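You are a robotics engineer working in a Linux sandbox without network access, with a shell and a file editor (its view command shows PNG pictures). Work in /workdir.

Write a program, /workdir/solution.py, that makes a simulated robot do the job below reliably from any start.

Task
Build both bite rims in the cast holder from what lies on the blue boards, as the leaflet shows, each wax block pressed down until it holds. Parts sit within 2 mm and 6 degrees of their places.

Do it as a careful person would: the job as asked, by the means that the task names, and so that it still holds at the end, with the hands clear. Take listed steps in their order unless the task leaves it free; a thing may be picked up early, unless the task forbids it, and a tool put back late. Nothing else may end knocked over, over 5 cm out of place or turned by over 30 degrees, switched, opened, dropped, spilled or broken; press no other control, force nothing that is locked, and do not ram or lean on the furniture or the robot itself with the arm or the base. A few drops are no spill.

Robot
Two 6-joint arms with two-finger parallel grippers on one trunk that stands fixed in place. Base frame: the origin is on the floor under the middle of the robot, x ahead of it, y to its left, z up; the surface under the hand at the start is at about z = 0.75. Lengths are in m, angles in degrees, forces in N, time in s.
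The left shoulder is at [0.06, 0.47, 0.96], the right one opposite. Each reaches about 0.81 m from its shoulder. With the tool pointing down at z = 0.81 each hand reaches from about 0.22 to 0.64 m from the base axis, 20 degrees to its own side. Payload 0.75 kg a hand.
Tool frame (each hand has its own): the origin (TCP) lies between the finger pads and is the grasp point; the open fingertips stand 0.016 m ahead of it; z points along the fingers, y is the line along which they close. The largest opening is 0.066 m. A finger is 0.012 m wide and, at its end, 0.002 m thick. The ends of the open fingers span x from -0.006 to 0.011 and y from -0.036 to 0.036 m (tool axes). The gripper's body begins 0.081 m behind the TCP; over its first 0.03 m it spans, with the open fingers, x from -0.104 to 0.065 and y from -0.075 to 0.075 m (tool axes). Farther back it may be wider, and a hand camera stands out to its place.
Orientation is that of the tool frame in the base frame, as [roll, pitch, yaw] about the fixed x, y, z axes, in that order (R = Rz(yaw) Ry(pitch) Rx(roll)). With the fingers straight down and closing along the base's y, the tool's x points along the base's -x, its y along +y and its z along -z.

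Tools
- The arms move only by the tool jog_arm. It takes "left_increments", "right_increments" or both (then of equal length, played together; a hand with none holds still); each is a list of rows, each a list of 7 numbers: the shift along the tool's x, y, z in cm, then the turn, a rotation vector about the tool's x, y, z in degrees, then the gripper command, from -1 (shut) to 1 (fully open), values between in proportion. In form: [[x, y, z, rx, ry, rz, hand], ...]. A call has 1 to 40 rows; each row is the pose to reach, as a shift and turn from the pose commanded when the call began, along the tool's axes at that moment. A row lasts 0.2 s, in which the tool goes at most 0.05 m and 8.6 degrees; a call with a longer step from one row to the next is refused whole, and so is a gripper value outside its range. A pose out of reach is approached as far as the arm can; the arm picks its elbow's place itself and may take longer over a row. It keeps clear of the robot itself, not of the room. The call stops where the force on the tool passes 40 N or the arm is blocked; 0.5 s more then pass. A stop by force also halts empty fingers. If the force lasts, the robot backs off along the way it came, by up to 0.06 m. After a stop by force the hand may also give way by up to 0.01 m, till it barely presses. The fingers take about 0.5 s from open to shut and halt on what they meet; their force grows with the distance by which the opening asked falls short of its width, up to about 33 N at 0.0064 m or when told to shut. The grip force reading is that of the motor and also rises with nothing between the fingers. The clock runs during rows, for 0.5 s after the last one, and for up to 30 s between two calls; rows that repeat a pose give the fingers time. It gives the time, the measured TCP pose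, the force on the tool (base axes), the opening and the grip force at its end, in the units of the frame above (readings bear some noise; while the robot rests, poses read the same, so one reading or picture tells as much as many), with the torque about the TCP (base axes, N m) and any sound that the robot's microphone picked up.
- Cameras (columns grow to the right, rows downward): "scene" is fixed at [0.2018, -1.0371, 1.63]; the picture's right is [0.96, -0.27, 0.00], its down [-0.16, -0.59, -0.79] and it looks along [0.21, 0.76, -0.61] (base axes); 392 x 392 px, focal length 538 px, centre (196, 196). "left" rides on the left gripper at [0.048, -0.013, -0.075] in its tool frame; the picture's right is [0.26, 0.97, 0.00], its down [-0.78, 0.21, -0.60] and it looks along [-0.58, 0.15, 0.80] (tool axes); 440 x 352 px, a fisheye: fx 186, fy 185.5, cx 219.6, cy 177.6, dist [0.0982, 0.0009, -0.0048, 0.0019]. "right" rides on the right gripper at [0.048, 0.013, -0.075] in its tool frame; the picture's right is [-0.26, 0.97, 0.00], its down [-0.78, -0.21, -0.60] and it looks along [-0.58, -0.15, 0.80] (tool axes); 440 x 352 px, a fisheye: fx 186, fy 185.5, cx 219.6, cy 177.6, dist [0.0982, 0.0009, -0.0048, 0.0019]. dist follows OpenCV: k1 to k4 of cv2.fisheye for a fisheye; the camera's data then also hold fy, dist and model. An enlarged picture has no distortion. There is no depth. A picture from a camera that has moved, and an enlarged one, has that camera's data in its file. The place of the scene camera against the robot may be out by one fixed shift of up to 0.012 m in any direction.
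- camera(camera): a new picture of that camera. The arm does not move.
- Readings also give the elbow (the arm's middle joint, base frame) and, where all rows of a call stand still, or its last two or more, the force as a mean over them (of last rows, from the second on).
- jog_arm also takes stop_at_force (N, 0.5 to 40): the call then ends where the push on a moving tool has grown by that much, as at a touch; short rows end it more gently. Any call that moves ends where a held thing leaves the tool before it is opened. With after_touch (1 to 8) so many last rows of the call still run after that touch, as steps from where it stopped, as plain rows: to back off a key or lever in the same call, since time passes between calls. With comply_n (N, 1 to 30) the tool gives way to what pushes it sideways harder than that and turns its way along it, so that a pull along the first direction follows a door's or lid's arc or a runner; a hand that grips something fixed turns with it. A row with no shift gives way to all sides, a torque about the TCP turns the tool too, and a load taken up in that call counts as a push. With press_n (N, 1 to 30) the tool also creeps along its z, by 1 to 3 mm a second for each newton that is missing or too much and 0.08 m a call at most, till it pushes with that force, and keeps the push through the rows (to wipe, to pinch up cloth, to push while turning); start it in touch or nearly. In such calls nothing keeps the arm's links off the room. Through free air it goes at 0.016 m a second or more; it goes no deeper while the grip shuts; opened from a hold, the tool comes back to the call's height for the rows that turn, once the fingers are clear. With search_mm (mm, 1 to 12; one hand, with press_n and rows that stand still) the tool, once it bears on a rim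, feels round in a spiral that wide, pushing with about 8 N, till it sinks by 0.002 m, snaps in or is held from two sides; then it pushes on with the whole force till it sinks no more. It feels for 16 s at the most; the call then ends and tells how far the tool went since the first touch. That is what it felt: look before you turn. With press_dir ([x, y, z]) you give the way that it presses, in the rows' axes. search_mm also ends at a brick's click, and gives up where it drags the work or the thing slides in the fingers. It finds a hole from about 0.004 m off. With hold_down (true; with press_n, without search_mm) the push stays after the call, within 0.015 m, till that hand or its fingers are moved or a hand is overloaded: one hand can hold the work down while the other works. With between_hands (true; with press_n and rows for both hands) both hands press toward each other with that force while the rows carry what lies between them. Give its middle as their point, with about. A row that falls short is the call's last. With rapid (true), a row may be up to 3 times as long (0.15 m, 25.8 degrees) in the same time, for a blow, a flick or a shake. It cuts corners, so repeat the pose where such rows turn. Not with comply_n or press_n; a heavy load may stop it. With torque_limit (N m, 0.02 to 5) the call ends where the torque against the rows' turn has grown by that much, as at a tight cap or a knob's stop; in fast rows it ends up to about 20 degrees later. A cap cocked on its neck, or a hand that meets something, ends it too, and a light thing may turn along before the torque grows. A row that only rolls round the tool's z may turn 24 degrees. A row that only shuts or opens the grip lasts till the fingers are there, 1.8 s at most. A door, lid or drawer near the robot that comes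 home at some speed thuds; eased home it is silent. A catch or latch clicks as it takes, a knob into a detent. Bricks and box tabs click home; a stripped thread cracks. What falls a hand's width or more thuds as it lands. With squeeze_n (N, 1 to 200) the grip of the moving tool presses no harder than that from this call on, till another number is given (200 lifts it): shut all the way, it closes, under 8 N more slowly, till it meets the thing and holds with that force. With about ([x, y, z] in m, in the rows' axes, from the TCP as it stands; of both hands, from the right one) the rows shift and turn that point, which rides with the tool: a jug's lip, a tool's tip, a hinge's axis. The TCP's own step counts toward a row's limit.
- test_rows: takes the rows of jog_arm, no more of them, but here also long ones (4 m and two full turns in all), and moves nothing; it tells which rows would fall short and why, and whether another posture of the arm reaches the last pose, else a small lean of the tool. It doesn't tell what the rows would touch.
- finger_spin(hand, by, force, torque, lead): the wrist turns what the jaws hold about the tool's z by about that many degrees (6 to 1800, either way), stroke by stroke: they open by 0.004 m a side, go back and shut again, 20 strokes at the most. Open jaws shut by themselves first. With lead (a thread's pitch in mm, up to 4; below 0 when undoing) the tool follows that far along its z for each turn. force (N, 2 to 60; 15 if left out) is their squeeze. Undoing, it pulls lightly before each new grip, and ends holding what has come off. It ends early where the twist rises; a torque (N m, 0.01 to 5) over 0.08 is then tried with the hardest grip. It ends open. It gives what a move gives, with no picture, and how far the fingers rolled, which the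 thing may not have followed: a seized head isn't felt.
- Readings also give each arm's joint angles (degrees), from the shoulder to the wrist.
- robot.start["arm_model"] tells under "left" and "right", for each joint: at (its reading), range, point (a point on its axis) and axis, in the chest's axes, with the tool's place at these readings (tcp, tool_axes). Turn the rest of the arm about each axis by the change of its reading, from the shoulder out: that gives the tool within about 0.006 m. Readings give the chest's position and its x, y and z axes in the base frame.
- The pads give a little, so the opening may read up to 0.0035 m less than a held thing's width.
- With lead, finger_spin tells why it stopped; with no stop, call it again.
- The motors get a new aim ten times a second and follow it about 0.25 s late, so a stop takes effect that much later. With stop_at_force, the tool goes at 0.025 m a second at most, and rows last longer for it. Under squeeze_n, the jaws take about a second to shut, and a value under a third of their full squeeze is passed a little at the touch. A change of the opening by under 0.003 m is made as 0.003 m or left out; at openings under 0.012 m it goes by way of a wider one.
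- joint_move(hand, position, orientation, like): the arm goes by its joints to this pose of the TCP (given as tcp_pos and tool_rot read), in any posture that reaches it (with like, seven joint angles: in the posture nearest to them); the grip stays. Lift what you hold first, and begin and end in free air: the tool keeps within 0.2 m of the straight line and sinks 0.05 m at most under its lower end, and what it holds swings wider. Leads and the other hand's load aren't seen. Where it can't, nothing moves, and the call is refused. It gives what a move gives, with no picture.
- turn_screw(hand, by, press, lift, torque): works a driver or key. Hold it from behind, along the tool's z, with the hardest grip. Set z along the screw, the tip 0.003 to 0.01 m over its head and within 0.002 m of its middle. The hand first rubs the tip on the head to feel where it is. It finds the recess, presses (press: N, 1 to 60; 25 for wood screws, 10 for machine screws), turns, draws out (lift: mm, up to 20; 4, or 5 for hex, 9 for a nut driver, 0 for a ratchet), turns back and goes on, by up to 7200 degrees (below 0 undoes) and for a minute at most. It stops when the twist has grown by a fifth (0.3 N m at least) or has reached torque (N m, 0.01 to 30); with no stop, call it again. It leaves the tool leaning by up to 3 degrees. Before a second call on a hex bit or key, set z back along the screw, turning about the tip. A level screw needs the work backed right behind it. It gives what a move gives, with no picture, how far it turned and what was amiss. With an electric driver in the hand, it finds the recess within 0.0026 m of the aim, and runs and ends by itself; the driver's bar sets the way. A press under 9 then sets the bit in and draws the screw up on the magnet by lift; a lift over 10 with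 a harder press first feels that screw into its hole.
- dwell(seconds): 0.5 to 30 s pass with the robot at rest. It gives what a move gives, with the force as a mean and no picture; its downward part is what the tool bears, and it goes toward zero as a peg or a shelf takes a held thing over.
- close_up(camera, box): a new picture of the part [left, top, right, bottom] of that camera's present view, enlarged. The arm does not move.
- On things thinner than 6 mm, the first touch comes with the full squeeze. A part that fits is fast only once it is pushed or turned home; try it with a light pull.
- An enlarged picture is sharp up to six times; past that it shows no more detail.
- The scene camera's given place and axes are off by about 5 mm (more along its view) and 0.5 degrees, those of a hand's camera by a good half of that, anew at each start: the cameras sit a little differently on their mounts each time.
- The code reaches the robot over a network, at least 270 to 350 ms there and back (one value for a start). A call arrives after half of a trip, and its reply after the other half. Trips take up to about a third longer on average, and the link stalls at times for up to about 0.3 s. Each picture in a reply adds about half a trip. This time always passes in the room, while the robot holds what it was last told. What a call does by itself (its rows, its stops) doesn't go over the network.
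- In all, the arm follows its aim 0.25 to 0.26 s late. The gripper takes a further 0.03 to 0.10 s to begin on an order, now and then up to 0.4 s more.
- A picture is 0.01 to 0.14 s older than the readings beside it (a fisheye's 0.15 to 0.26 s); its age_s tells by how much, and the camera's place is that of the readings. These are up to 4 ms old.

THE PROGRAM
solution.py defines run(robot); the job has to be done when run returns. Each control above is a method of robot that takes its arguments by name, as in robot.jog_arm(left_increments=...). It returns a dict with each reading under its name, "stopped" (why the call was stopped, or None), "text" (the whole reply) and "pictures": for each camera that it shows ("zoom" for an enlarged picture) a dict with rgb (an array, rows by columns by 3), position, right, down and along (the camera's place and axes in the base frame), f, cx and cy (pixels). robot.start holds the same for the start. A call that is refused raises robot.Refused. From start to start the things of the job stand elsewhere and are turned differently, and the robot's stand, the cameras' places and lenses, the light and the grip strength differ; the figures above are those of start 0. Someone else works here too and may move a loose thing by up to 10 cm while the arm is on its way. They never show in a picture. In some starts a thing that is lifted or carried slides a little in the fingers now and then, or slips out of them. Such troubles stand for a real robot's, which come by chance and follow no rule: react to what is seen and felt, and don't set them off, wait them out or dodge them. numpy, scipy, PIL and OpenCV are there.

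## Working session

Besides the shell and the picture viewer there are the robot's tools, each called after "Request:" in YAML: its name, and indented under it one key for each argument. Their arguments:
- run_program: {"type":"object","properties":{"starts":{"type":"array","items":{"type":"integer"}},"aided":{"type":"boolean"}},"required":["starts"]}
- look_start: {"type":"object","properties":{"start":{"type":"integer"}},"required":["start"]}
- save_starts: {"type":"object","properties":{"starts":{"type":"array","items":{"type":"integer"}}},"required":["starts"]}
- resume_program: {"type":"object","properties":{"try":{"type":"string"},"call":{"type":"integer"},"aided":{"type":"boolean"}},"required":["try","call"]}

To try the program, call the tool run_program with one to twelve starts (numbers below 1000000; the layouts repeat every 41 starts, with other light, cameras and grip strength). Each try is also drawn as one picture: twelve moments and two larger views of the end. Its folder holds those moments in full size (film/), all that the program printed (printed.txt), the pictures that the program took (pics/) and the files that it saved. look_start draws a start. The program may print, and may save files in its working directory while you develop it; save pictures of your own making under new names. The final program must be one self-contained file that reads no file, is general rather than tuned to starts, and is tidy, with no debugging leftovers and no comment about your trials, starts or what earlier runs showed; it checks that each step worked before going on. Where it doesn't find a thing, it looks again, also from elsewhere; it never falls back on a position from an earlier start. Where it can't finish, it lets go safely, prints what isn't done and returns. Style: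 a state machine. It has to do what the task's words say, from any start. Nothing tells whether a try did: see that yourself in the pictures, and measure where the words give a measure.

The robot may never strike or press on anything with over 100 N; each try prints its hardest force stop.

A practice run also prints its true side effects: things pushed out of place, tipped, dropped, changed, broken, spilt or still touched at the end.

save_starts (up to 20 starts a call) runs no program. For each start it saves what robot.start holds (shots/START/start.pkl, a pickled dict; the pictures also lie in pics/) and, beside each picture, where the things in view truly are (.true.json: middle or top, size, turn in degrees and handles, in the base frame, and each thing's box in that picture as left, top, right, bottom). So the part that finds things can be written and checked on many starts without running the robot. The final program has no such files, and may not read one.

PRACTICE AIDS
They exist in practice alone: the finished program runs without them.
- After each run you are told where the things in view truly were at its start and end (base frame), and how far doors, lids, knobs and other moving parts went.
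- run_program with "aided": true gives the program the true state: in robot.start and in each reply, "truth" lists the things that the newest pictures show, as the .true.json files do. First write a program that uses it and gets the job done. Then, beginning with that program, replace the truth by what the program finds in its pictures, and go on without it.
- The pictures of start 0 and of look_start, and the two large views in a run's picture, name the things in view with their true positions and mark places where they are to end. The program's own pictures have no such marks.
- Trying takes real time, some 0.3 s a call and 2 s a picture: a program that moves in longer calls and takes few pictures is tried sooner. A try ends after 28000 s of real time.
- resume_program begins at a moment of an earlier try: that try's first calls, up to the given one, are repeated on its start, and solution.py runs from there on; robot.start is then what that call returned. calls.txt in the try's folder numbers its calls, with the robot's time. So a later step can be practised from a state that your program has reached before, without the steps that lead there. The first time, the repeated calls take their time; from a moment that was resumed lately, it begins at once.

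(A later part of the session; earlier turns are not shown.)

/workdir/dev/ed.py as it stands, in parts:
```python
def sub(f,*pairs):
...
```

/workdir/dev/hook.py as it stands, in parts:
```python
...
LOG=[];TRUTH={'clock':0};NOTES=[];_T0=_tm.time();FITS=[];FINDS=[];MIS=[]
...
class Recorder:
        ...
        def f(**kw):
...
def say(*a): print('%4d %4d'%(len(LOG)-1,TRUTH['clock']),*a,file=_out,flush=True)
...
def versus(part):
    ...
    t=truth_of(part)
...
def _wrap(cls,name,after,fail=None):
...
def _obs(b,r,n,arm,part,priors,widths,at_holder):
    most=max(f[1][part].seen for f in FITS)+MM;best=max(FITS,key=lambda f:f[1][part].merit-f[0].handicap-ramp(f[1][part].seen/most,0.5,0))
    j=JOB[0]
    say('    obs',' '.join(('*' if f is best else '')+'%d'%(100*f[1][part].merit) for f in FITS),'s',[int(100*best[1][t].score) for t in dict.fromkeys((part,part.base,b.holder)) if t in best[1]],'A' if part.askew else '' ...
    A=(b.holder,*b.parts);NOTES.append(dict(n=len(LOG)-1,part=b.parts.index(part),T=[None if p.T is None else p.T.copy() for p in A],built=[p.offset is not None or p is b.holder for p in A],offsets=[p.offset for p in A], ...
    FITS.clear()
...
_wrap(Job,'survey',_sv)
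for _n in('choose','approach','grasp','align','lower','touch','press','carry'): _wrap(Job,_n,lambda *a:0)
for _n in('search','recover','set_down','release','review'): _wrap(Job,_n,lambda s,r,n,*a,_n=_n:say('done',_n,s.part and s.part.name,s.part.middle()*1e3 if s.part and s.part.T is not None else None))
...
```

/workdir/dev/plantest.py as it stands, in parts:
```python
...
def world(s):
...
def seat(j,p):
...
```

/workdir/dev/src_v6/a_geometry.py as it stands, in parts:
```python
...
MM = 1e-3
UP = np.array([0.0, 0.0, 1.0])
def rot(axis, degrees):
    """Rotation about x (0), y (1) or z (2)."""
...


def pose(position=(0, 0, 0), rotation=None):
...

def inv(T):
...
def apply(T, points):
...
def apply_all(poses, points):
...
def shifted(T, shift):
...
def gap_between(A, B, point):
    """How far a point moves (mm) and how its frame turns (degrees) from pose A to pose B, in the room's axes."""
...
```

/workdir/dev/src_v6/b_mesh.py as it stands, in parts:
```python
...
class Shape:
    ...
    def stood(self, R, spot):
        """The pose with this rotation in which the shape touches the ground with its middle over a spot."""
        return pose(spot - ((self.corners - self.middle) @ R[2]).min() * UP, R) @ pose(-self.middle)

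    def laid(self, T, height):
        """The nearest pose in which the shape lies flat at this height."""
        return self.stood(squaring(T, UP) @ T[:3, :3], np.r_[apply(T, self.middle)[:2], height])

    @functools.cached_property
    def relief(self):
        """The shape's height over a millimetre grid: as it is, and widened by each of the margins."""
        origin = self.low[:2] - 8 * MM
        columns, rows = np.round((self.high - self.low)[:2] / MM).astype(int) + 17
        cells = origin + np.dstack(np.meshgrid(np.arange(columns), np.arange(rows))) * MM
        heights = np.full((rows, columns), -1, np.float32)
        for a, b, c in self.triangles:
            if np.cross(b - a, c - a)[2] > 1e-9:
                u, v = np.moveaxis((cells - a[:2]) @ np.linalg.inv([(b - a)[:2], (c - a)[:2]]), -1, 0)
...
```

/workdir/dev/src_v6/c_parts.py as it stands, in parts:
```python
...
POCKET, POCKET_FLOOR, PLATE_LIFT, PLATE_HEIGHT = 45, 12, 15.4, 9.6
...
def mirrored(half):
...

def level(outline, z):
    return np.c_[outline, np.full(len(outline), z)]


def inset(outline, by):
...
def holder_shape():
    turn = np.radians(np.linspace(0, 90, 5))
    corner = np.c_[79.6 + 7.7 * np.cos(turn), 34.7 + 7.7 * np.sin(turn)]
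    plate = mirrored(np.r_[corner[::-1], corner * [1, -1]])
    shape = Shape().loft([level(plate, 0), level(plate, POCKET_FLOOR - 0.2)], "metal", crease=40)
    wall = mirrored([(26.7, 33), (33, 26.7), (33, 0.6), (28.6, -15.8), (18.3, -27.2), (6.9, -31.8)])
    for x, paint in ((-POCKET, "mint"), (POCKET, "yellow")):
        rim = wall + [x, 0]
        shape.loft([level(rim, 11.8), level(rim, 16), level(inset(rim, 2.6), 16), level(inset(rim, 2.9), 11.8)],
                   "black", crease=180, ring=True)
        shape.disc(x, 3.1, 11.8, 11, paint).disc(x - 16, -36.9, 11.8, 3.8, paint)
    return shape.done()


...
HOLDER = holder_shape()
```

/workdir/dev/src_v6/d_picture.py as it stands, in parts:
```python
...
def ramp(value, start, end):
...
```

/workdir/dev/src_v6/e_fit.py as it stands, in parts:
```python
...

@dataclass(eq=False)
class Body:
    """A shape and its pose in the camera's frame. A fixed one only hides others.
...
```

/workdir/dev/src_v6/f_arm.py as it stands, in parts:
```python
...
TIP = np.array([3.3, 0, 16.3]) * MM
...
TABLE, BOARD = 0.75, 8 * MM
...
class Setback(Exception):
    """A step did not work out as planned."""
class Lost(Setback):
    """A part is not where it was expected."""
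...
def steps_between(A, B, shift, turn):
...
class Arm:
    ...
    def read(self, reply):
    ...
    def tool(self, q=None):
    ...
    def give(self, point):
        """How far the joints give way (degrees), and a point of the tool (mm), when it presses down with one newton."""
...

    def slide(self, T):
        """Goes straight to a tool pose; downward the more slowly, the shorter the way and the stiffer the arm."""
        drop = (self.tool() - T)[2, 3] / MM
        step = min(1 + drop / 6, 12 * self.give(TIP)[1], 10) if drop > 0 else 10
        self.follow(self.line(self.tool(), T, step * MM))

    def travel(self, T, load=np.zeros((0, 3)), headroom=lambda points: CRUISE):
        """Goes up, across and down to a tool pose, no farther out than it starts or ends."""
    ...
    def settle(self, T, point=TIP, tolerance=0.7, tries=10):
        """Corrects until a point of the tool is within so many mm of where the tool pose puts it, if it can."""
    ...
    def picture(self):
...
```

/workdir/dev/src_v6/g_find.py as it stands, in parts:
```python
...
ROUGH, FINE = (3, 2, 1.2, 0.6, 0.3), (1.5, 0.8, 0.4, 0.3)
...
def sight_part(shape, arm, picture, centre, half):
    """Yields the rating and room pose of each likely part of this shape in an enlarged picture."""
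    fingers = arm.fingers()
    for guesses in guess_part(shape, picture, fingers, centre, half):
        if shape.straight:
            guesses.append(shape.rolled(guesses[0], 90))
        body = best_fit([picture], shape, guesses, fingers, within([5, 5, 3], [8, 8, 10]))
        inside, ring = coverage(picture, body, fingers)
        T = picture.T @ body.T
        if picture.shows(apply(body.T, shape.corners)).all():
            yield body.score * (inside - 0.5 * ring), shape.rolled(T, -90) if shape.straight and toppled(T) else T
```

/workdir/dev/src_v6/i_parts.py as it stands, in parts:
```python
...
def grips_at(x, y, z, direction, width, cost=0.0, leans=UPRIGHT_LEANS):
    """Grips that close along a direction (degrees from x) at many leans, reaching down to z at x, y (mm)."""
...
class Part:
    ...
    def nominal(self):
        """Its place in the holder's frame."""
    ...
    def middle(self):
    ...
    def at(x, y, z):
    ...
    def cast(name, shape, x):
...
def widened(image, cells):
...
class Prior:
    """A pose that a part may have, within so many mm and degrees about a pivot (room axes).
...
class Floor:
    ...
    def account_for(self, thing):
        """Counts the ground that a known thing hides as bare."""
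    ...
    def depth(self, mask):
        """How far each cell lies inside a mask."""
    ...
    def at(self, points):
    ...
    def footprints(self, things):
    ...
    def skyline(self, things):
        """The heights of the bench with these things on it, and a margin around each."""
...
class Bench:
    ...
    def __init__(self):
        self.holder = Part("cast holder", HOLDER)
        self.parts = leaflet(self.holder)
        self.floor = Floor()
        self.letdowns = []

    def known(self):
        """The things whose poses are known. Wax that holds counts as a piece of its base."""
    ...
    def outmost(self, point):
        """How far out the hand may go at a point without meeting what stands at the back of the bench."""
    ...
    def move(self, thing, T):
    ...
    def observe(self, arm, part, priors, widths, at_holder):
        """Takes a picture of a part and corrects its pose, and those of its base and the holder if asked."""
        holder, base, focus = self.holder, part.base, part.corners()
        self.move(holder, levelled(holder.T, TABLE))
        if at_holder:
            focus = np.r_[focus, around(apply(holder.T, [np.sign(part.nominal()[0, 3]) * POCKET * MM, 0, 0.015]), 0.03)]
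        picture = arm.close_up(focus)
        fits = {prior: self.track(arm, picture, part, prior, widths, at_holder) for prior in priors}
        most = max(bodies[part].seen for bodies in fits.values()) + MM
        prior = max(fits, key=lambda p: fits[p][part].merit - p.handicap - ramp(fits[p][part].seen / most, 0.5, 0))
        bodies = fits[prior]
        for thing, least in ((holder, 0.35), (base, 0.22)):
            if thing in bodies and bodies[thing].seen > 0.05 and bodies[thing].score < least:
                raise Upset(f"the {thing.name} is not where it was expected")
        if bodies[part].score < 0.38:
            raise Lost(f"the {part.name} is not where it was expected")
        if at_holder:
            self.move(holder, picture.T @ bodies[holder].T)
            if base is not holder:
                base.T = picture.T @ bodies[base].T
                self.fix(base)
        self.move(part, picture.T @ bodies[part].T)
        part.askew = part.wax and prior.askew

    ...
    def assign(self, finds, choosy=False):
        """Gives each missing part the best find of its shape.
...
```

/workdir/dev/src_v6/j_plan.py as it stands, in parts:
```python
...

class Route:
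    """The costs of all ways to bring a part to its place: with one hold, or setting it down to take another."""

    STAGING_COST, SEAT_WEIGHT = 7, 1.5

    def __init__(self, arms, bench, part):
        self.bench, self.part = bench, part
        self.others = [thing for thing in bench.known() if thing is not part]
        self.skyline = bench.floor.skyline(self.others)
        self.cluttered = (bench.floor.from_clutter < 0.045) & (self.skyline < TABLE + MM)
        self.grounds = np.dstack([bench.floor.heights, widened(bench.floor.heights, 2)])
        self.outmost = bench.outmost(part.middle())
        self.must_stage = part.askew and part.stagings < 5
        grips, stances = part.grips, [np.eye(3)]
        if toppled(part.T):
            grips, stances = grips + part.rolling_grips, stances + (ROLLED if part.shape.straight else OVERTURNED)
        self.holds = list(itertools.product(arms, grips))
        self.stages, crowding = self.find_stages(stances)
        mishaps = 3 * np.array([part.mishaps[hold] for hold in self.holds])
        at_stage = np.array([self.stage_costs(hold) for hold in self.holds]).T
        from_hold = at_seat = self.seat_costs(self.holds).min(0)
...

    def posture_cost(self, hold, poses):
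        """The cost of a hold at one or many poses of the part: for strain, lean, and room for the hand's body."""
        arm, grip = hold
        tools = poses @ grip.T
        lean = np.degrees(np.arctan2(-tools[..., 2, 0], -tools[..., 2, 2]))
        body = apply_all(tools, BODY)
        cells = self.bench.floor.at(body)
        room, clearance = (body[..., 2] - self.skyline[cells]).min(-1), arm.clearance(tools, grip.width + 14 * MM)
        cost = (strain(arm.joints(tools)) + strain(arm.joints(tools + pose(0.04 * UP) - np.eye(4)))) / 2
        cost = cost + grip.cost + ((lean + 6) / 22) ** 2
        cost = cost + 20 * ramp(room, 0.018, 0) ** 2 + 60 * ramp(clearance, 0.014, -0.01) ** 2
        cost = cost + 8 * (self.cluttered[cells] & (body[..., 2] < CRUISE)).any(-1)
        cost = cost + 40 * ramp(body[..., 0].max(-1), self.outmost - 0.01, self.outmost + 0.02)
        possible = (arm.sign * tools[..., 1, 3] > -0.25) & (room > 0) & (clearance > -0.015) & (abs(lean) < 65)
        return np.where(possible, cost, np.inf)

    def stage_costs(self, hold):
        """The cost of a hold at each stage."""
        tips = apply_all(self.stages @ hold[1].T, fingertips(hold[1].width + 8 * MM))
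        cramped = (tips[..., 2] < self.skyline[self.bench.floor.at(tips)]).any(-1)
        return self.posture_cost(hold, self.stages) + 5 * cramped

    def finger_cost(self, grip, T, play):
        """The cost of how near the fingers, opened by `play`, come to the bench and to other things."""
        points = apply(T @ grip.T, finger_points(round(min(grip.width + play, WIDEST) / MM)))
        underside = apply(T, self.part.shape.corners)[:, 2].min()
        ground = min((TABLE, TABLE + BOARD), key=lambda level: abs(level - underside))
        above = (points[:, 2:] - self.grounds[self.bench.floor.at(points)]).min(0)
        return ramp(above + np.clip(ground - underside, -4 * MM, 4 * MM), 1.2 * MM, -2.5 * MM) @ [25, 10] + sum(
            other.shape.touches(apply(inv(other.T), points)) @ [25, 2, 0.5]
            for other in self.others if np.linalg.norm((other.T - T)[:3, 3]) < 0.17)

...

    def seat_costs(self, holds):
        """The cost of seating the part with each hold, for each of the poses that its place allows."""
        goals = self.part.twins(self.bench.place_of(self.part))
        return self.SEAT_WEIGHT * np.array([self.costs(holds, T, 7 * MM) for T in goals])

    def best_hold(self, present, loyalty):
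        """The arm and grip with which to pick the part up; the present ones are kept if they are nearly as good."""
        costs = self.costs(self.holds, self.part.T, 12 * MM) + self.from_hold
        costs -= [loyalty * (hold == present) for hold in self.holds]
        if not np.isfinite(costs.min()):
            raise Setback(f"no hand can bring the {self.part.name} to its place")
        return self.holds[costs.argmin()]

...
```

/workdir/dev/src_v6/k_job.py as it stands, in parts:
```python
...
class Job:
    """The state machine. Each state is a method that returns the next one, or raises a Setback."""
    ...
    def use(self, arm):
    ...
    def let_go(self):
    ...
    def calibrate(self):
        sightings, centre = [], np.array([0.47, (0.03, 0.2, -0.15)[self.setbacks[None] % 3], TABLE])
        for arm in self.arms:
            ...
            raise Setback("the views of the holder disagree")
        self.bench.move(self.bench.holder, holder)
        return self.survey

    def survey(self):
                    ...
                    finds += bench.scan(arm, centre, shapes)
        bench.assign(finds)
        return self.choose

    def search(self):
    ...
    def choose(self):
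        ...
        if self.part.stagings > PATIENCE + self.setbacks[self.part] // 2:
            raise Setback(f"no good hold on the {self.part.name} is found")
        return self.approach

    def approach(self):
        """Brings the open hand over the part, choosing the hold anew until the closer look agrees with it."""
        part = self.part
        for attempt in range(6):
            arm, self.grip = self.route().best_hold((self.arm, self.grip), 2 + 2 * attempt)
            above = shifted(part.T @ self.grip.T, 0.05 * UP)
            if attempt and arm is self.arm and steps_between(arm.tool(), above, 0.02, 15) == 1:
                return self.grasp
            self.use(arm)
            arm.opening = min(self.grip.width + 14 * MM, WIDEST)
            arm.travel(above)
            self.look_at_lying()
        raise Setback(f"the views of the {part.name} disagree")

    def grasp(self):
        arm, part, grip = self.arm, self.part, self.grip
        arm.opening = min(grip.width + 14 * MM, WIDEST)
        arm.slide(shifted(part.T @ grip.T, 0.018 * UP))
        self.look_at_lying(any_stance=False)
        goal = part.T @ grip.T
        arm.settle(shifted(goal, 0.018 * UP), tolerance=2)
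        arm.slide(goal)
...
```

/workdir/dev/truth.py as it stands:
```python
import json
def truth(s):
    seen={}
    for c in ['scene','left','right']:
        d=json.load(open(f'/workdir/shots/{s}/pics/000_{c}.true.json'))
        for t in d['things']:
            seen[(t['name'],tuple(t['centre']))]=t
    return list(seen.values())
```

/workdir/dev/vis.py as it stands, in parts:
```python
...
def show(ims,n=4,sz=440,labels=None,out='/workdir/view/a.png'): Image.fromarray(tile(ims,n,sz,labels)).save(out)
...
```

View /workdir/view/a.png

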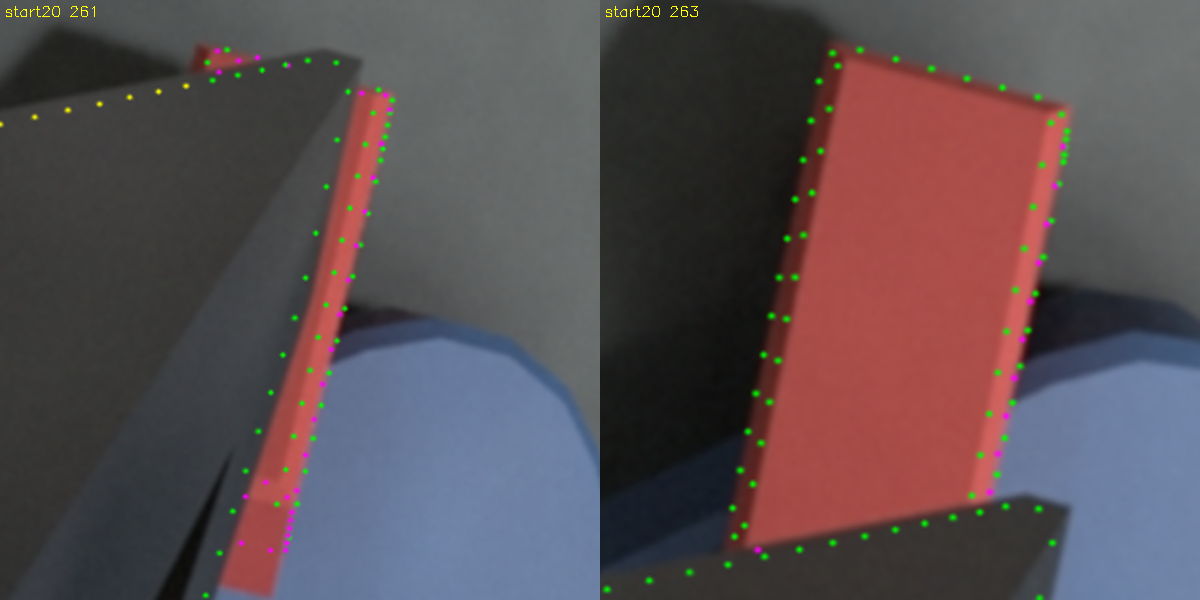

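```bash
cd /workdir/dev; cat ed.py; cat build.sh; python - <<'E'
from ed import *
sub('j_plan','''class Route:
    """The costs of all ways to bring a part to its place: with one hold, or setting it down to take another."""

    STAGING_COST, SEAT_WEIGHT = 7, 1.5

    def __init__(self, arms, bench, part):
        self.bench, self.part = bench, part
        self.others = [thing for thing in bench.known() if thing is not part]
        self.skyline = bench.floor.skyline(self.others)
        self.cluttered = (bench.floor.from_clutter < 0.045) & (self.skyline < TABLE + MM)
        self.grounds = np.dstack([bench.floor.heights, widened(bench.floor.heights, 2)])
        self.outmost = bench.outmost(part.middle())
        self.must_stage''','''@@REACH@@

class Route(Reach):
    """The costs of all ways to bring a part to its place: with one hold, or setting it down to take another."""

    STAGING_COST, SEAT_WEIGHT = 7, 1.5

    def __init__(self, arms, bench, part):
        super().__init__(bench, part)
        self.must_stage''')
p='/workdir/src/j_plan.py';s=open(p).read()
def cut(s,a,b):
    i,j=s.index(a),s.index(b);return s[:i]+s[j:],s[i:j]
s,posture=cut(s,'    def posture_cost','    def stage_costs')
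s,finger=cut(s,'    def finger_cost','    def seat_costs')
reach='''class Reach:
    """The costs of holding a thing among the others."""

    def __init__(self, bench, part):
        self.bench, self.part = bench, part
        self.others = [thing for thing in bench.known() if thing is not part]
        self.skyline = bench.floor.skyline(self.others)
        self.cluttered = (bench.floor.from_clutter < 0.045) & (self.skyline < TABLE + MM)
        self.grounds = np.dstack([bench.floor.heights, widened(bench.floor.heights, 2)])
        self.outmost = bench.outmost(part.middle())

'''+posture+finger.rstrip('\n')+'''


class Adjustment(Reach):
    """The costs of drawing the holder to places near its own, where the arms may reach a pocket better."""

    COST, FARTHEST, MOST_TURN = 10, 0.04, 20

    def __init__(self, arms, bench, cast):
        super().__init__(bench, bench.holder)
        self.arms, self.rim = arms, [part for part in bench.parts if part.nominal()[0, 3] * cast.seat[0, 3] > 0]
        self.holds = [(arm, grip) for arm in arms for grip in bench.holder.grips
                      if apply(grip.T, TIP)[0] * cast.seat[0, 3] > 0]

    def effort(self, places):
        """The cost of building the rim with the holder in these places. Grips across the arch always find room."""
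        return sum(np.min([self.posture_cost((arm, grip), places @ part.nominal()).clip(max=60) for arm in self.arms
                           for grip in part.grips if abs(grip.T[0, 1]) > 0.8 and grip.cost < 3], axis=0)
                   for part in self.rim)

    def obstruction(self, places):
        """The cost of what lies in the holder's way to these places."""
        floor, outline = self.bench.floor, HOLDER.points[HOLDER.points[:, 2] < MM]
        free = np.min([floor.depth(1 - floor.footprints(self.others)), floor.room, floor.from_boards], axis=0)
        start, ends = apply(self.part.T, outline), apply_all(places, outline)
        return sum(15 * ramp(free[floor.at(start + share * (ends - start))].min(-1), 7 * MM, 0)
                   for share in (0.4, 0.7, 1))

    def best(self):
        """The arm, the grip and the new place of the holder, or None if it is best left where it is."""
        holder, home = self.part, self.bench.home
        strayed = steps_between(home, holder.T, 1.15 * self.FARTHEST, 1.35 * self.MOST_TURN) > 1
        bar = self.effort(holder.T) + 200 * strayed - self.COST * (1 + holder.stagings / 2)
        if bar < 5:
            return None
        shifts = [r * rot(2, way)[0] for r in np.linspace(0, self.FARTHEST, 3)[1:] for way in range(0, 360, 30)]
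        places = np.array([shifted(home @ pose(rotation=rot(2, turn)), shift)
                           for shift in [0, *shifts] for turn in np.linspace(-self.MOST_TURN, self.MOST_TURN, 7)])
        pulls = np.array([self.posture_cost(hold, places) for hold in self.holds])
        pulls = (pulls + self.costs(self.holds, holder.T, 12 * MM)[:, None]) / 3
        lengths = np.linalg.norm(apply_all(places, HOLDER.corners) - holder.corners(), axis=-1).mean(-1)
        costs = pulls + self.effort(places) + self.obstruction(places) + 100 * lengths
        hold, place = np.unravel_index(costs.argmin(), costs.shape)
        return (*self.holds[hold], places[place]) if costs.min() < bar else None
'''
s=s.replace('@@REACH@@',reach)
open(p,'w').write(s)
sub('c_parts','''    wall = mirrored([(26.7, 33), (33, 26.7), (33, 0.6), (28.6, -15.8), (18.3, -27.2), (6.9, -31.8)])
''','','rim = wall + [x, 0]','rim = POCKET_WALL + [x, 0]','''def level(outline, z):''','''POCKET_WALL = mirrored([(26.7, 33), (33, 26.7), (33, 0.6), (28.6, -15.8), (18.3, -27.2), (6.9, -31.8)])


def level(outline, z):''')
sub('i_parts','''@dataclass(eq=False)
class Part:''','''def wall_grips():
    """Grips that pinch the holder by the middle of one of its pockets' longer walls."""
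    corners = inset(POCKET_WALL, 1.4)
    return [grip for a, b in zip(corners, np.roll(corners, 1, 0)) for x in (-POCKET, POCKET) if math.dist(a, b) > 11
            for grip in grips_at(*(a + b) / 2 + [x, 0], POCKET_FLOOR + 0.3,
                                 math.degrees(math.atan2(*(b - a)[::-1])) + 90, 2.7, 40 / math.dist(a, b))]


@dataclass(eq=False)
class Part:''','''        self.holder = Part("cast holder", HOLDER)
''','''        self.holder, self.home = Part("cast holder", HOLDER, grips=wall_grips()), None
''')
E
cat > adj.py <<'E'
from plantest import *
for s in map(int,sys.argv[1:]):
    j=world(s);b=j.bench;b.home=b.holder.T.copy();o='%2d'%s;t0=time.time()
    for p in b.parts:
        if p.base is b.holder:
            A=Adjustment(j.arms,b,p);e=A.effort(b.holder.T);r=A.best();o+=' | e%3.0f'%e
            if r:
                a,g,T=r;d=gap_between(b.home,T,np.zeros(3))
                o+=' -> %3.0f obs %.0f d(%d,%d,%d) %s at%s lean %d c%.0f'%(A.effort(T),A.obstruction(T),d[0],d[1],d[5],a.side,(apply(g.T,TIP)[:2]*1e3).round(),np.degrees(np.arcsin(g.T[2,0])),A.costs([(a,g)],b.holder.T,12*MM)[0])
                b.move(b.holder,T);b.holder.stagings+=1
        seat(j,p)
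    print(o,'%.0fs'%(time.time()-t0),flush=True)
E
export OMP_NUM_THREADS=1; (python adj.py $(seq 0 15) > /tmp/a.txt 2>&1 &) ; python adj.py $(seq 16 30); sleep 3; cat /tmp/a.txt
```

```text
def sub(f,*pairs):
    p='/workdir/src/'+f.replace('.py','')+'.py';s=open(p).read()
    for old,new in zip(pairs[::2],pairs[1::2]):
        assert s.count(old)==1,(f,s.count(old),old)
        s=s.replace(old,new)
    open(p,'w').write(s)
def between(f,start,end,new):
    p='/workdir/src/'+f.replace('.py','')+'.py';s=open(p).read();assert s.count(start)==1,(f,start);i=s.index(start);j=s.index(end,i) if end else len(s)
    open(p,'w').write(s[:i]+new+s[j:])
#!/bin/sh
cd /workdir; cat src/*.py $@ > solution.py; python -m py_compile solution.py
16 | e  3 | e  1 0s
17 | e 10 | e  0 0s
18 | e  7 | e  0 0s
19 | e 19 | e 24 2s
20 | e  9 | e 62 ->  11 obs 29 d(-20,0,-13) right at[13. 15.] lean 32 c6 1s
21 | e 10 | e130 ->  17 obs 24 d(0,20,0) left at[13. 15.] lean 39 c5 1s
22 | e  9 | e  9 0s
23 | e  6 | e  5 0s
24 | e  8 | e  0 0s
25 | e  3 | e 39 1s
26 | e  3 | e  0 0s
27 | e248 ->  14 obs 0 d(-20,34,19) left at[-68. -20.] lean -39 c9 | e  6 2s
28 | e 73 ->   3 obs 0 d(-34,20,-13) left at[-44.  32.] lean -16 c2 | e 27 2s
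29 | e  3 | e  6 0s
30 | e  5 | e185 ->   7 obs 22 d(-39,0,-6) right at[ 46. -30.] lean 24 c5 1s
 0 | e  4 | e  0 0s
 1 | e 35 ->  12 obs 1 d(-39,0,6) right at[-13.  12.] lean -24 c5 | e  5 1s
 2 | e  3 | e  0 0s
 3 | e 18 | e  2 1s
 4 | e  4 | e186 ->  15 obs 15 d(-40,0,0) right at[ 46. -30.] lean 24 c4 1s
 5 | e 20 | e  3 1s
 6 | e 52 ->  23 obs 1 d(-34,20,-13) right at[-13.  12.] lean -24 c14 | e  7 2s
 7 | e  3 | e  0 0s
 8 | e  4 | e  3 0s
 9 | e 59 ->  28 obs 0 d(-34,20,-19) left at[-34. -29.] lean 32 c5 | e  0 1s
10 | e  8 | e  2 0s
11 | e  3 | e  9 0s
12 | e  6 | e  9 0s
13 | e  3 | e  0 0s
14 | e 62 ->  24 obs 0 d(-34,20,-19) left at[-46.  32.] lean -32 c6 | e  1 1s
15 | e  9 | e 16 1s
```

```bash
cd /workdir/dev; python - <<'E'
from ed import *
sub('k_job','''        self.bench.move(self.bench.holder, holder)
        return self.survey''','''        self.bench.holder.T = self.bench.home = holder
        return self.survey''',
'''        bench.assign(finds)
        return self.choose''','''        bench.assign(finds)
        bench.floor.account_for(bench.holder)
        return self.choose''',
'''            raise Setback(f"no good hold on the {self.part.name} is found")
        return self.approach
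''','''            raise Setback(f"no good hold on the {self.part.name} is found")
        return self.adjust if self.part.base is self.bench.holder else self.approach

    def adjust(self):
        """Draws the holder a little nearer by the empty pocket's wall, if the arms can hardly build in that pocket."""
        bench, holder = self.bench, self.bench.holder
        plan = Adjustment(self.arms, bench, self.part).best()
        if plan is None:
            return self.approach
        arm, self.grip, place = plan
        pull, self.upset = place @ inv(holder.T), True
        holder.stagings += 1
        self.use(arm)
        arm.opening = self.grip.width + 14 * MM
        arm.travel(shifted(holder.T @ self.grip.T, 0.025 * UP))
        bench.observe(arm, holder, [Prior(holder.T, holder.middle(), [3, 3, 1], [0.2, 0.2, 2])], ROUGH, False)
        arm.slide(holder.T @ self.grip.T)
        arm.settle(holder.T @ self.grip.T, tolerance=1)
        arm.grip(0)
        arm.slide(pull @ arm.tool(), 4)
        bench.move(holder, place)
        self.let_go()
        return self.review
''')
sub('f_arm','''    def slide(self, T):
        """Goes straight to a tool pose; downward the more slowly, the shorter the way and the stiffer the arm."""
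        drop = (self.tool() - T)[2, 3] / MM
        step = min(1 + drop / 6, 12 * self.give(TIP)[1], 10) if drop > 0 else 10
''','''    def slide(self, T, step=10):
        """Goes straight to a tool pose, so many mm a row; downward more slowly where the way is short or the arm stiff."""
        drop = (self.tool() - T)[2, 3] / MM
        if drop > 0:
            step = min(1 + drop / 6, 12 * self.give(TIP)[1], step)
''')
sub('j_plan','raise Setback(f"no hand can bring','raise Lost(f"no hand can bring')
# grounding
sub('b_mesh','''    @functools.cached_property
    def relief''','''    def raised(self, T, height, eye):
        """The pose slid toward an eye as far as is needed for the shape to clear this height."""
        sight = eye - apply(T, self.middle)
        return shifted(T, sight / sight[2] * max(height - apply(T, self.corners)[:, 2].min(), 0))

    @functools.cached_property
    def relief''')
sub('g_find','T = picture.T @ body.T\n','T = shape.raised(picture.T @ body.T, TABLE, picture.T[:3, 3])\n')
sub('i_parts','''        prior = max(fits, key=lambda p: fits[p][part].merit - p.handicap - ramp(fits[p][part].seen / most, 0.5, 0))
        bodies = fits[prior]
''','''
        def merit(prior):
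            body = fits[prior][part]
            sunk = TABLE - apply(picture.T @ body.T, part.shape.corners)[:, 2].min()
            return body.merit - prior.handicap - ramp(body.seen / most, 0.5, 0) - 0.2 * ramp(sunk, 3 * MM, 10 * MM)

        prior = max(fits, key=merit)
        bodies = fits[prior]
''','''        self.move(part, picture.T @ bodies[part].T)
''','''        self.move(part, part.shape.raised(picture.T @ bodies[part].T, TABLE - 3 * MM, picture.T[:3, 3]))
''')
p='/workdir/dev/hook.py';s=open(p).read()
s=s.replace("NOTES.append(dict(n=len(LOG)-1,part=b.parts.index(part),","NOTES.append(dict(n=len(LOG)-1,part=A.index(part)-1,")
s=s.replace("for _n in('choose','approach'","""def _adj(s,r,n):
    say('  adjust effort %.0f'%s.effort(s.part.T),r and (r[0].side,apply(r[1].T,TIP)*1e3,'lean %.0f'%np.degrees(np.arcsin(r[1].T[2,0])),'to',gap_between(s.bench.home,r[2],np.zeros(3)),'effort %.0f obs %.0f'%(s.effort(r[2]),s.obstruction(r[2]))),'now',gap_between(s.bench.home,s.part.T,np.zeros(3)),versus(s.part))
_wrap(Adjustment,'best',_adj)
for _n in('adjust','choose','approach'""")
open(p,'w').write(s)
E
cat > stop_adj.py <<'E'
def _stop(s): raise RuntimeError('stop')
Job.approach=_stop
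E
cd ..; sh dev/build.sh dev/hook.py dev/stop_adj.py; python dev/lint.py | grep -v "unused local"
```

```text
unused globals {'run'}
unused methods/attrs set()
long lines [742] lines 1940
```

Request:
run_program:
  starts: [27,28]
  aided: true

```text
start 27: the program ran to its end; ended at 225 s after 105 calls; force stops 0; side effects: none; picture: runs/023_start27/film.png
truly, at the start (base frame, m): twin cast holder middle [0.57, 0.026, 0.758], turned -174.0 degrees; mint upper jaw cast middle [0.515, 0.304, 0.769], turned 132.0 degrees; upper baseplate middle [0.596, 0.175, 0.763], turned 95.0 degrees; yellow lower jaw cast middle [0.6, -0.075, 0.766], turned 85.0 degrees; lower baseplate middle [0.495, -0.273, 0.763], turned -76.0 degrees; curved wax block middle [0.484, 0.155, 0.764], turned 130.0 degrees; straight red wax block middle [0.502, 0.421, 0.756], turned -133.0 degrees; straight red wax block middle [0.436, 0.241, 0.764], turned -71.0 degrees; straight pink wax block middle [0.427, 0.046, 0.756], turned -44.0 degrees; straight pink wax block middle [0.415, -0.222, 0.761], turned 98.0 degrees; left bite rim board middle [0.523, 0.25, 0.754], turned -78.0 degrees; right bite rim board middle [0.525, -0.246, 0.754], turned -79.0 degrees
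truly, at the end (base frame, m): twin cast holder middle [0.55, 0.053, 0.758], turned -151.0 degrees; mint upper jaw cast middle [0.515, 0.304, 0.769], turned 132.0 degrees; upper baseplate middle [0.596, 0.175, 0.763], turned 95.0 degrees; yellow lower jaw cast middle [0.6, -0.075, 0.766], turned 85.0 degrees; lower baseplate middle [0.495, -0.273, 0.763], turned -76.0 degrees; curved wax block middle [0.484, 0.155, 0.764], turned 130.0 degrees; straight red wax block middle [0.502, 0.421, 0.756], turned -133.0 degrees; straight red wax block middle [0.436, 0.241, 0.764], turned -71.0 degrees; straight pink wax block middle [0.427, 0.046, 0.756], turned -44.0 degrees; straight pink wax block middle [0.415, -0.222, 0.761], turned 98.0 degrees; left bite rim board middle [0.523, 0.25, 0.754], turned -78.0 degrees; brass flame snuffer middle [0.677, 0.192, 0.756], turned -100.0 degrees; plaster mixing spatula middle [0.783, 0.241, 0.755], turned -28.0 degrees; green mixing bowl middle [0.73, 0.36, 0.788], turned -90.0 degrees; right bite rim board middle [0.525, -0.246, 0.754], turned -79.0 degrees; black phone middle [0.863, -0.18, 0.829], turned -46.0 degrees
truly, parts that move: top bench drawer unit drawer slides from 0 (shut) to 495 (open) mm: 0 at the start, 0 to 0 on the way, 0 at the end; kitchen scale tare button slides from 0 (shut) to 2 (open) mm: -0 at the start, -0 to -0 on the way, -0 at the end; articulator upper arm turns from 0 (shut) to 115 (open) degrees: -0 at the start, -0 to -0 on the way, -0 at the end
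Traceback (most recent call last):
  File "solution.py", line 2016, in run
    try: JOB.append(Job(Recorder(robot)));JOB[0].run()
                                          ~~~~~~~~~~^^
  File "solution.py", line 1583, in run
    state = state()
  File "solution.py", line 2022, in _stop
    def _stop(s): raise RuntimeError('stop')
                  ^^^^^^^^^^^^^^^^^^^^^^^^^^
RuntimeError: stop
calls 106 cpu 19

start 28: the program ran to its end; ended at 236 s after 110 calls; force stops 0; side effects: none; picture: runs/023_start28/film.png
truly, at the start (base frame, m): twin cast holder middle [0.566, 0.072, 0.758], turned -52.0 degrees; mint upper jaw cast middle [0.416, 0.46, 0.761], turned 120.0 degrees; upper baseplate middle [0.424, 0.293, 0.763], turned -169.0 degrees; yellow lower jaw cast middle [0.596, -0.103, 0.771], turned 93.0 degrees; lower baseplate middle [0.427, 0.111, 0.755], turned -69.0 degrees; curved wax block middle [0.537, 0.451, 0.756], turned -147.0 degrees; straight red wax block middle [0.447, 0.038, 0.756], turned -72.0 degrees; straight red wax block middle [0.533, 0.292, 0.764], turned 83.0 degrees; straight pink wax block middle [0.478, -0.186, 0.764], turned 29.0 degrees; right bite rim board middle [0.482, -0.142, 0.754], turned -89.0 degrees; left bite rim board middle [0.465, 0.3, 0.754], turned -90.0 degrees; brass flame snuffer middle [0.627, 0.242, 0.756], turned -100.0 degrees
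truly, at the end (base frame, m): twin cast holder middle [0.544, 0.091, 0.758], turned -56.0 degrees; mint upper jaw cast middle [0.416, 0.46, 0.761], turned 120.0 degrees; upper baseplate middle [0.424, 0.293, 0.763], turned -169.0 degrees; yellow lower jaw cast middle [0.596, -0.103, 0.771], turned 93.0 degrees; lower baseplate middle [0.427, 0.111, 0.755], turned -69.0 degrees; curved wax block middle [0.537, 0.451, 0.756], turned -147.0 degrees; straight red wax block middle [0.447, 0.038, 0.756], turned -72.0 degrees; straight red wax block middle [0.533, 0.292, 0.764], turned 83.0 degrees; straight pink wax block middle [0.514, -0.295, 0.756], turned 139.0 degrees; straight pink wax block middle [0.478, -0.186, 0.764], turned 29.0 degrees; brass flame snuffer middle [0.627, 0.242, 0.756], turned -100.0 degrees; left bite rim board middle [0.465, 0.3, 0.754], turned -90.0 degrees; right bite rim board middle [0.482, -0.142, 0.754], turned -89.0 degrees; plaster mixing spatula middle [0.733, 0.291, 0.755], turned -28.0 degrees; green mixing bowl middle [0.68, 0.41, 0.788], turned -90.0 degrees; black phone middle [0.813, -0.13, 0.829], turned -46.0 degrees
truly, parts that move: kitchen scale tare button slides from 0 (shut) to 2 (open) mm: -0 at the start, -0 to -0 on the way, -0 at the end; top bench drawer unit drawer slides from 0 (shut) to 495 (open) mm: 0 at the start, 0 to 0 on the way, 0 at the end; tooth case lid turns from 0 (shut) to 150 (open) degrees: -0 at the start, -0 to -0 on the way, -0 at the end; articulator upper arm turns from 0 (shut) to 115 (open) degrees: -0 at the start, -0 to -0 on the way, -0 at the end
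Traceback (most recent call last):
  File "solution.py", line 2016, in run
    try: JOB.append(Job(Recorder(robot)));JOB[0].run()
                                          ~~~~~~~~~~^^
  File "solution.py", line 1583, in run
    state = state()
  File "solution.py", line 2022, in _stop
    def _stop(s): raise RuntimeError('stop')
                  ^^^^^^^^^^^^^^^^^^^^^^^^^^
RuntimeError: stop
calls 111 cpu 22
```

```bash
cd /workdir/runs; for s in 27 28; do grep -v found 023_start$s/trace.txt | cut -c1-260; done; cat ../dev/tr.py ../dev/cmds.py
```

```text
  37   97 calibrated [ 2.3  2.0  2.5  1.4  3.1  1.0  2.3  1.4  1.8  0.9] err[-0.2  3.7  0.0] yaw -0.3 tilt 0.0/0.0
  94  195   adjust effort 248 ('left', array([-68.2, -19.7,  15.4]), 'lean -40', 'to', array([-20.0,  34.6,   0.0,   0.0,   0.0,  20.0]), 'effort 14 obs 0') now [ 0.0  0.0  0.0  0.0  0.0  0.0] err[-0.2  3.7  0.0] yaw -0.3 tilt 0.0/0.0
  96  205     obs *36 s [56]  err[-0.2  2.8  0.2] yaw -0.1 tilt 0.1/0.0
  98  209     settle 1 calls [-0.5 -0.4  1.1  1.0 -0.5  0.3]
  99  211     grip 0.0 -> 3.1
 101  218     grip 11.7 -> 12.1
 105  224 done review mint cast [ 514.0  308.5  770.6]
 105  224   adjust effort 14 None now [-20.4  26.7   0.0   0.0   0.0  22.9] err[-0.6  3.4  0.0] yaw -0.4 tilt 0.0/0.0
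  37   98 calibrated [ 2.3  1.0  1.8  2.9  1.3  1.4  2.1  2.2  2.8  1.3] err[-1.6 -2.2  0.0] yaw -0.0 tilt 0.0/0.0
 100  205   adjust effort 70 ('left', array([-76.6,  14.0,  13.0]), 'lean 8', 'to', array([-34.6,  20.0,   0.0,   0.0,   0.0, -13.3]), 'effort 3 obs 0') now [ 0.0  0.0  0.0  0.0  0.0  0.0] err[-1.6 -2.2  0.0] yaw -0.0 tilt 0.0/0.0
 102  215     obs *52 s [69]  err[-1.5 -1.5  0.4] yaw  0.1 tilt 0.2/0.0
 104  220     grip 0.0 -> 3.2
 106  226     grip 11.7 -> 11.5
 110  234 done review mint cast [ 412.3  458.8  770.1]
 110  234   adjust effort 4 None now [-22.1  19.5   0.0   0.0   0.0  -4.1] err[-1.7 -1.7  0.0] yaw -0.1 tilt 0.0/0.0
from vis import *
L=load(sys.argv[1]);side=sys.argv[2];names=sys.argv[5:]
for n in range(int(sys.argv[3]),int(sys.argv[4])+1):
    e=L[n];r=e.get('reply',{})
    s=' | '.join('%s %s y%.0f t%.0f'%(t['name'][:9],np.round(np.array(t['centre'])*1e3).astype(int),t['yaw'],t['tilt']) for k in names for t in r.get('truth') or [] if k in t['name'] and 'rim' not in t['name'])
    if side+'_tcp_pos' in r: print(n,e['call'][:3],np.round(np.array(r[side+'_tcp_pos'])*1e3,1),r[side+'_tool_rot'],r[side+'_contact_force'],r[side+'_grip_width'],s)
    else: print(n,e['call'],s)
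from vis import *
def commands(L,side):
    """per call: commanded joints per row, and measured q after"""
    a=Arm(Rb(L),side);aim=None;out={}
    for n,e in enumerate(L):
        r=e.get('reply')
        if not r or side+'_tcp_pos' not in r: continue
        if e['call']=='joint_move' and e['kw']['hand']==side:
            ro=e['kw']['orientation'];aim=pose(e['kw']['position'],rot(2,ro[2])@rot(1,ro[1])@rot(0,ro[0]))
        a.read(r)
        if e['call']=='jog_arm' and side+'_increments' in e['kw']:
            P=[aim@untwist(np.array(x[:6])*spread(10,1)) for x in e['kw'][side+'_increments']]
            out[n]=(inverse(inv(a.shoulder)@np.array(P)),a.q.copy(),r)
            aim=a.measured if r['stopped'] else P[-1]
    return out
if __name__=='__main__':
    L=load(sys.argv[1]);side=sys.argv[2];C=commands(L,side)
    for n in range(int(sys.argv[3]),int(sys.argv[4])+1):
        if n in C:
            c,q,r=C[n];print(n,'q',q,'cmd-q-sag last',c[-1]-q-Arm.sag(q),'prev',c[-2]-q-Arm.sag(q),'z %.1f'%(r[side+'_tcp_pos'][2]*1e3))
```

```bash
cd /workdir/dev; cat > adjview.py <<'E'
from plantest import *
ims=[];lab=[]
for s in map(int,sys.argv[1:]):
    j=world(s);b=j.bench;b.home=b.holder.T.copy();f=b.floor
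    for p in b.parts:
        if p.base is b.holder:
            A=Adjustment(j.arms,b,p);e=A.effort(b.holder.T);r=A.best()
            if r:
                a,g,T=r
                im=np.zeros((*f.SIZE,3),'u1');im[f.room>0]=(90,90,90);im[(f.heights>TABLE)]+=np.array([0,0,120],'u1');im[f.footprints(A.others)>0]=(200,120,0)
                S=4;im=cv2.resize(im,None,fx=S,fy=S,interpolation=cv2.INTER_NEAREST)
                px=lambda P:(((P[:,:2]-f.ORIGIN)/f.CELL+.5)*S)[:,::-1].round().astype(np.int32)
                for U,c in((b.holder.T,(255,255,255)),(T,(0,255,0))): cv2.polylines(im,[cv2.convexHull(px(apply(U,HOLDER.corners)))],True,c)
                for t in truth(s):
                    if 'rim board' in t['name']: cv2.polylines(im,[px(np.array([[.1,.095],[.1,-.095],[-.1,-.095],[-.1,.095]])@rot(2,t['yaw'])[:2,:2].T+t['centre'][:2])],True,(255,0,255))
                c=px(b.holder.T[None,:3,3])[0];ims.append(im[c[1]-350:c[1]+300,c[0]-325:c[0]+325][::-1,::-1].copy());lab.append('%d e%.0f>%.0f o%.0f'%(s,e,A.effort(T),A.obstruction(T)))
                b.move(b.holder,T);b.holder.stagings+=1
        seat(j,p)
show(ims,3,450,lab)
E
export OMP_NUM_THREADS=1; python adjview.py 20 21 30 4 6 9
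```

```text
(no output)
```

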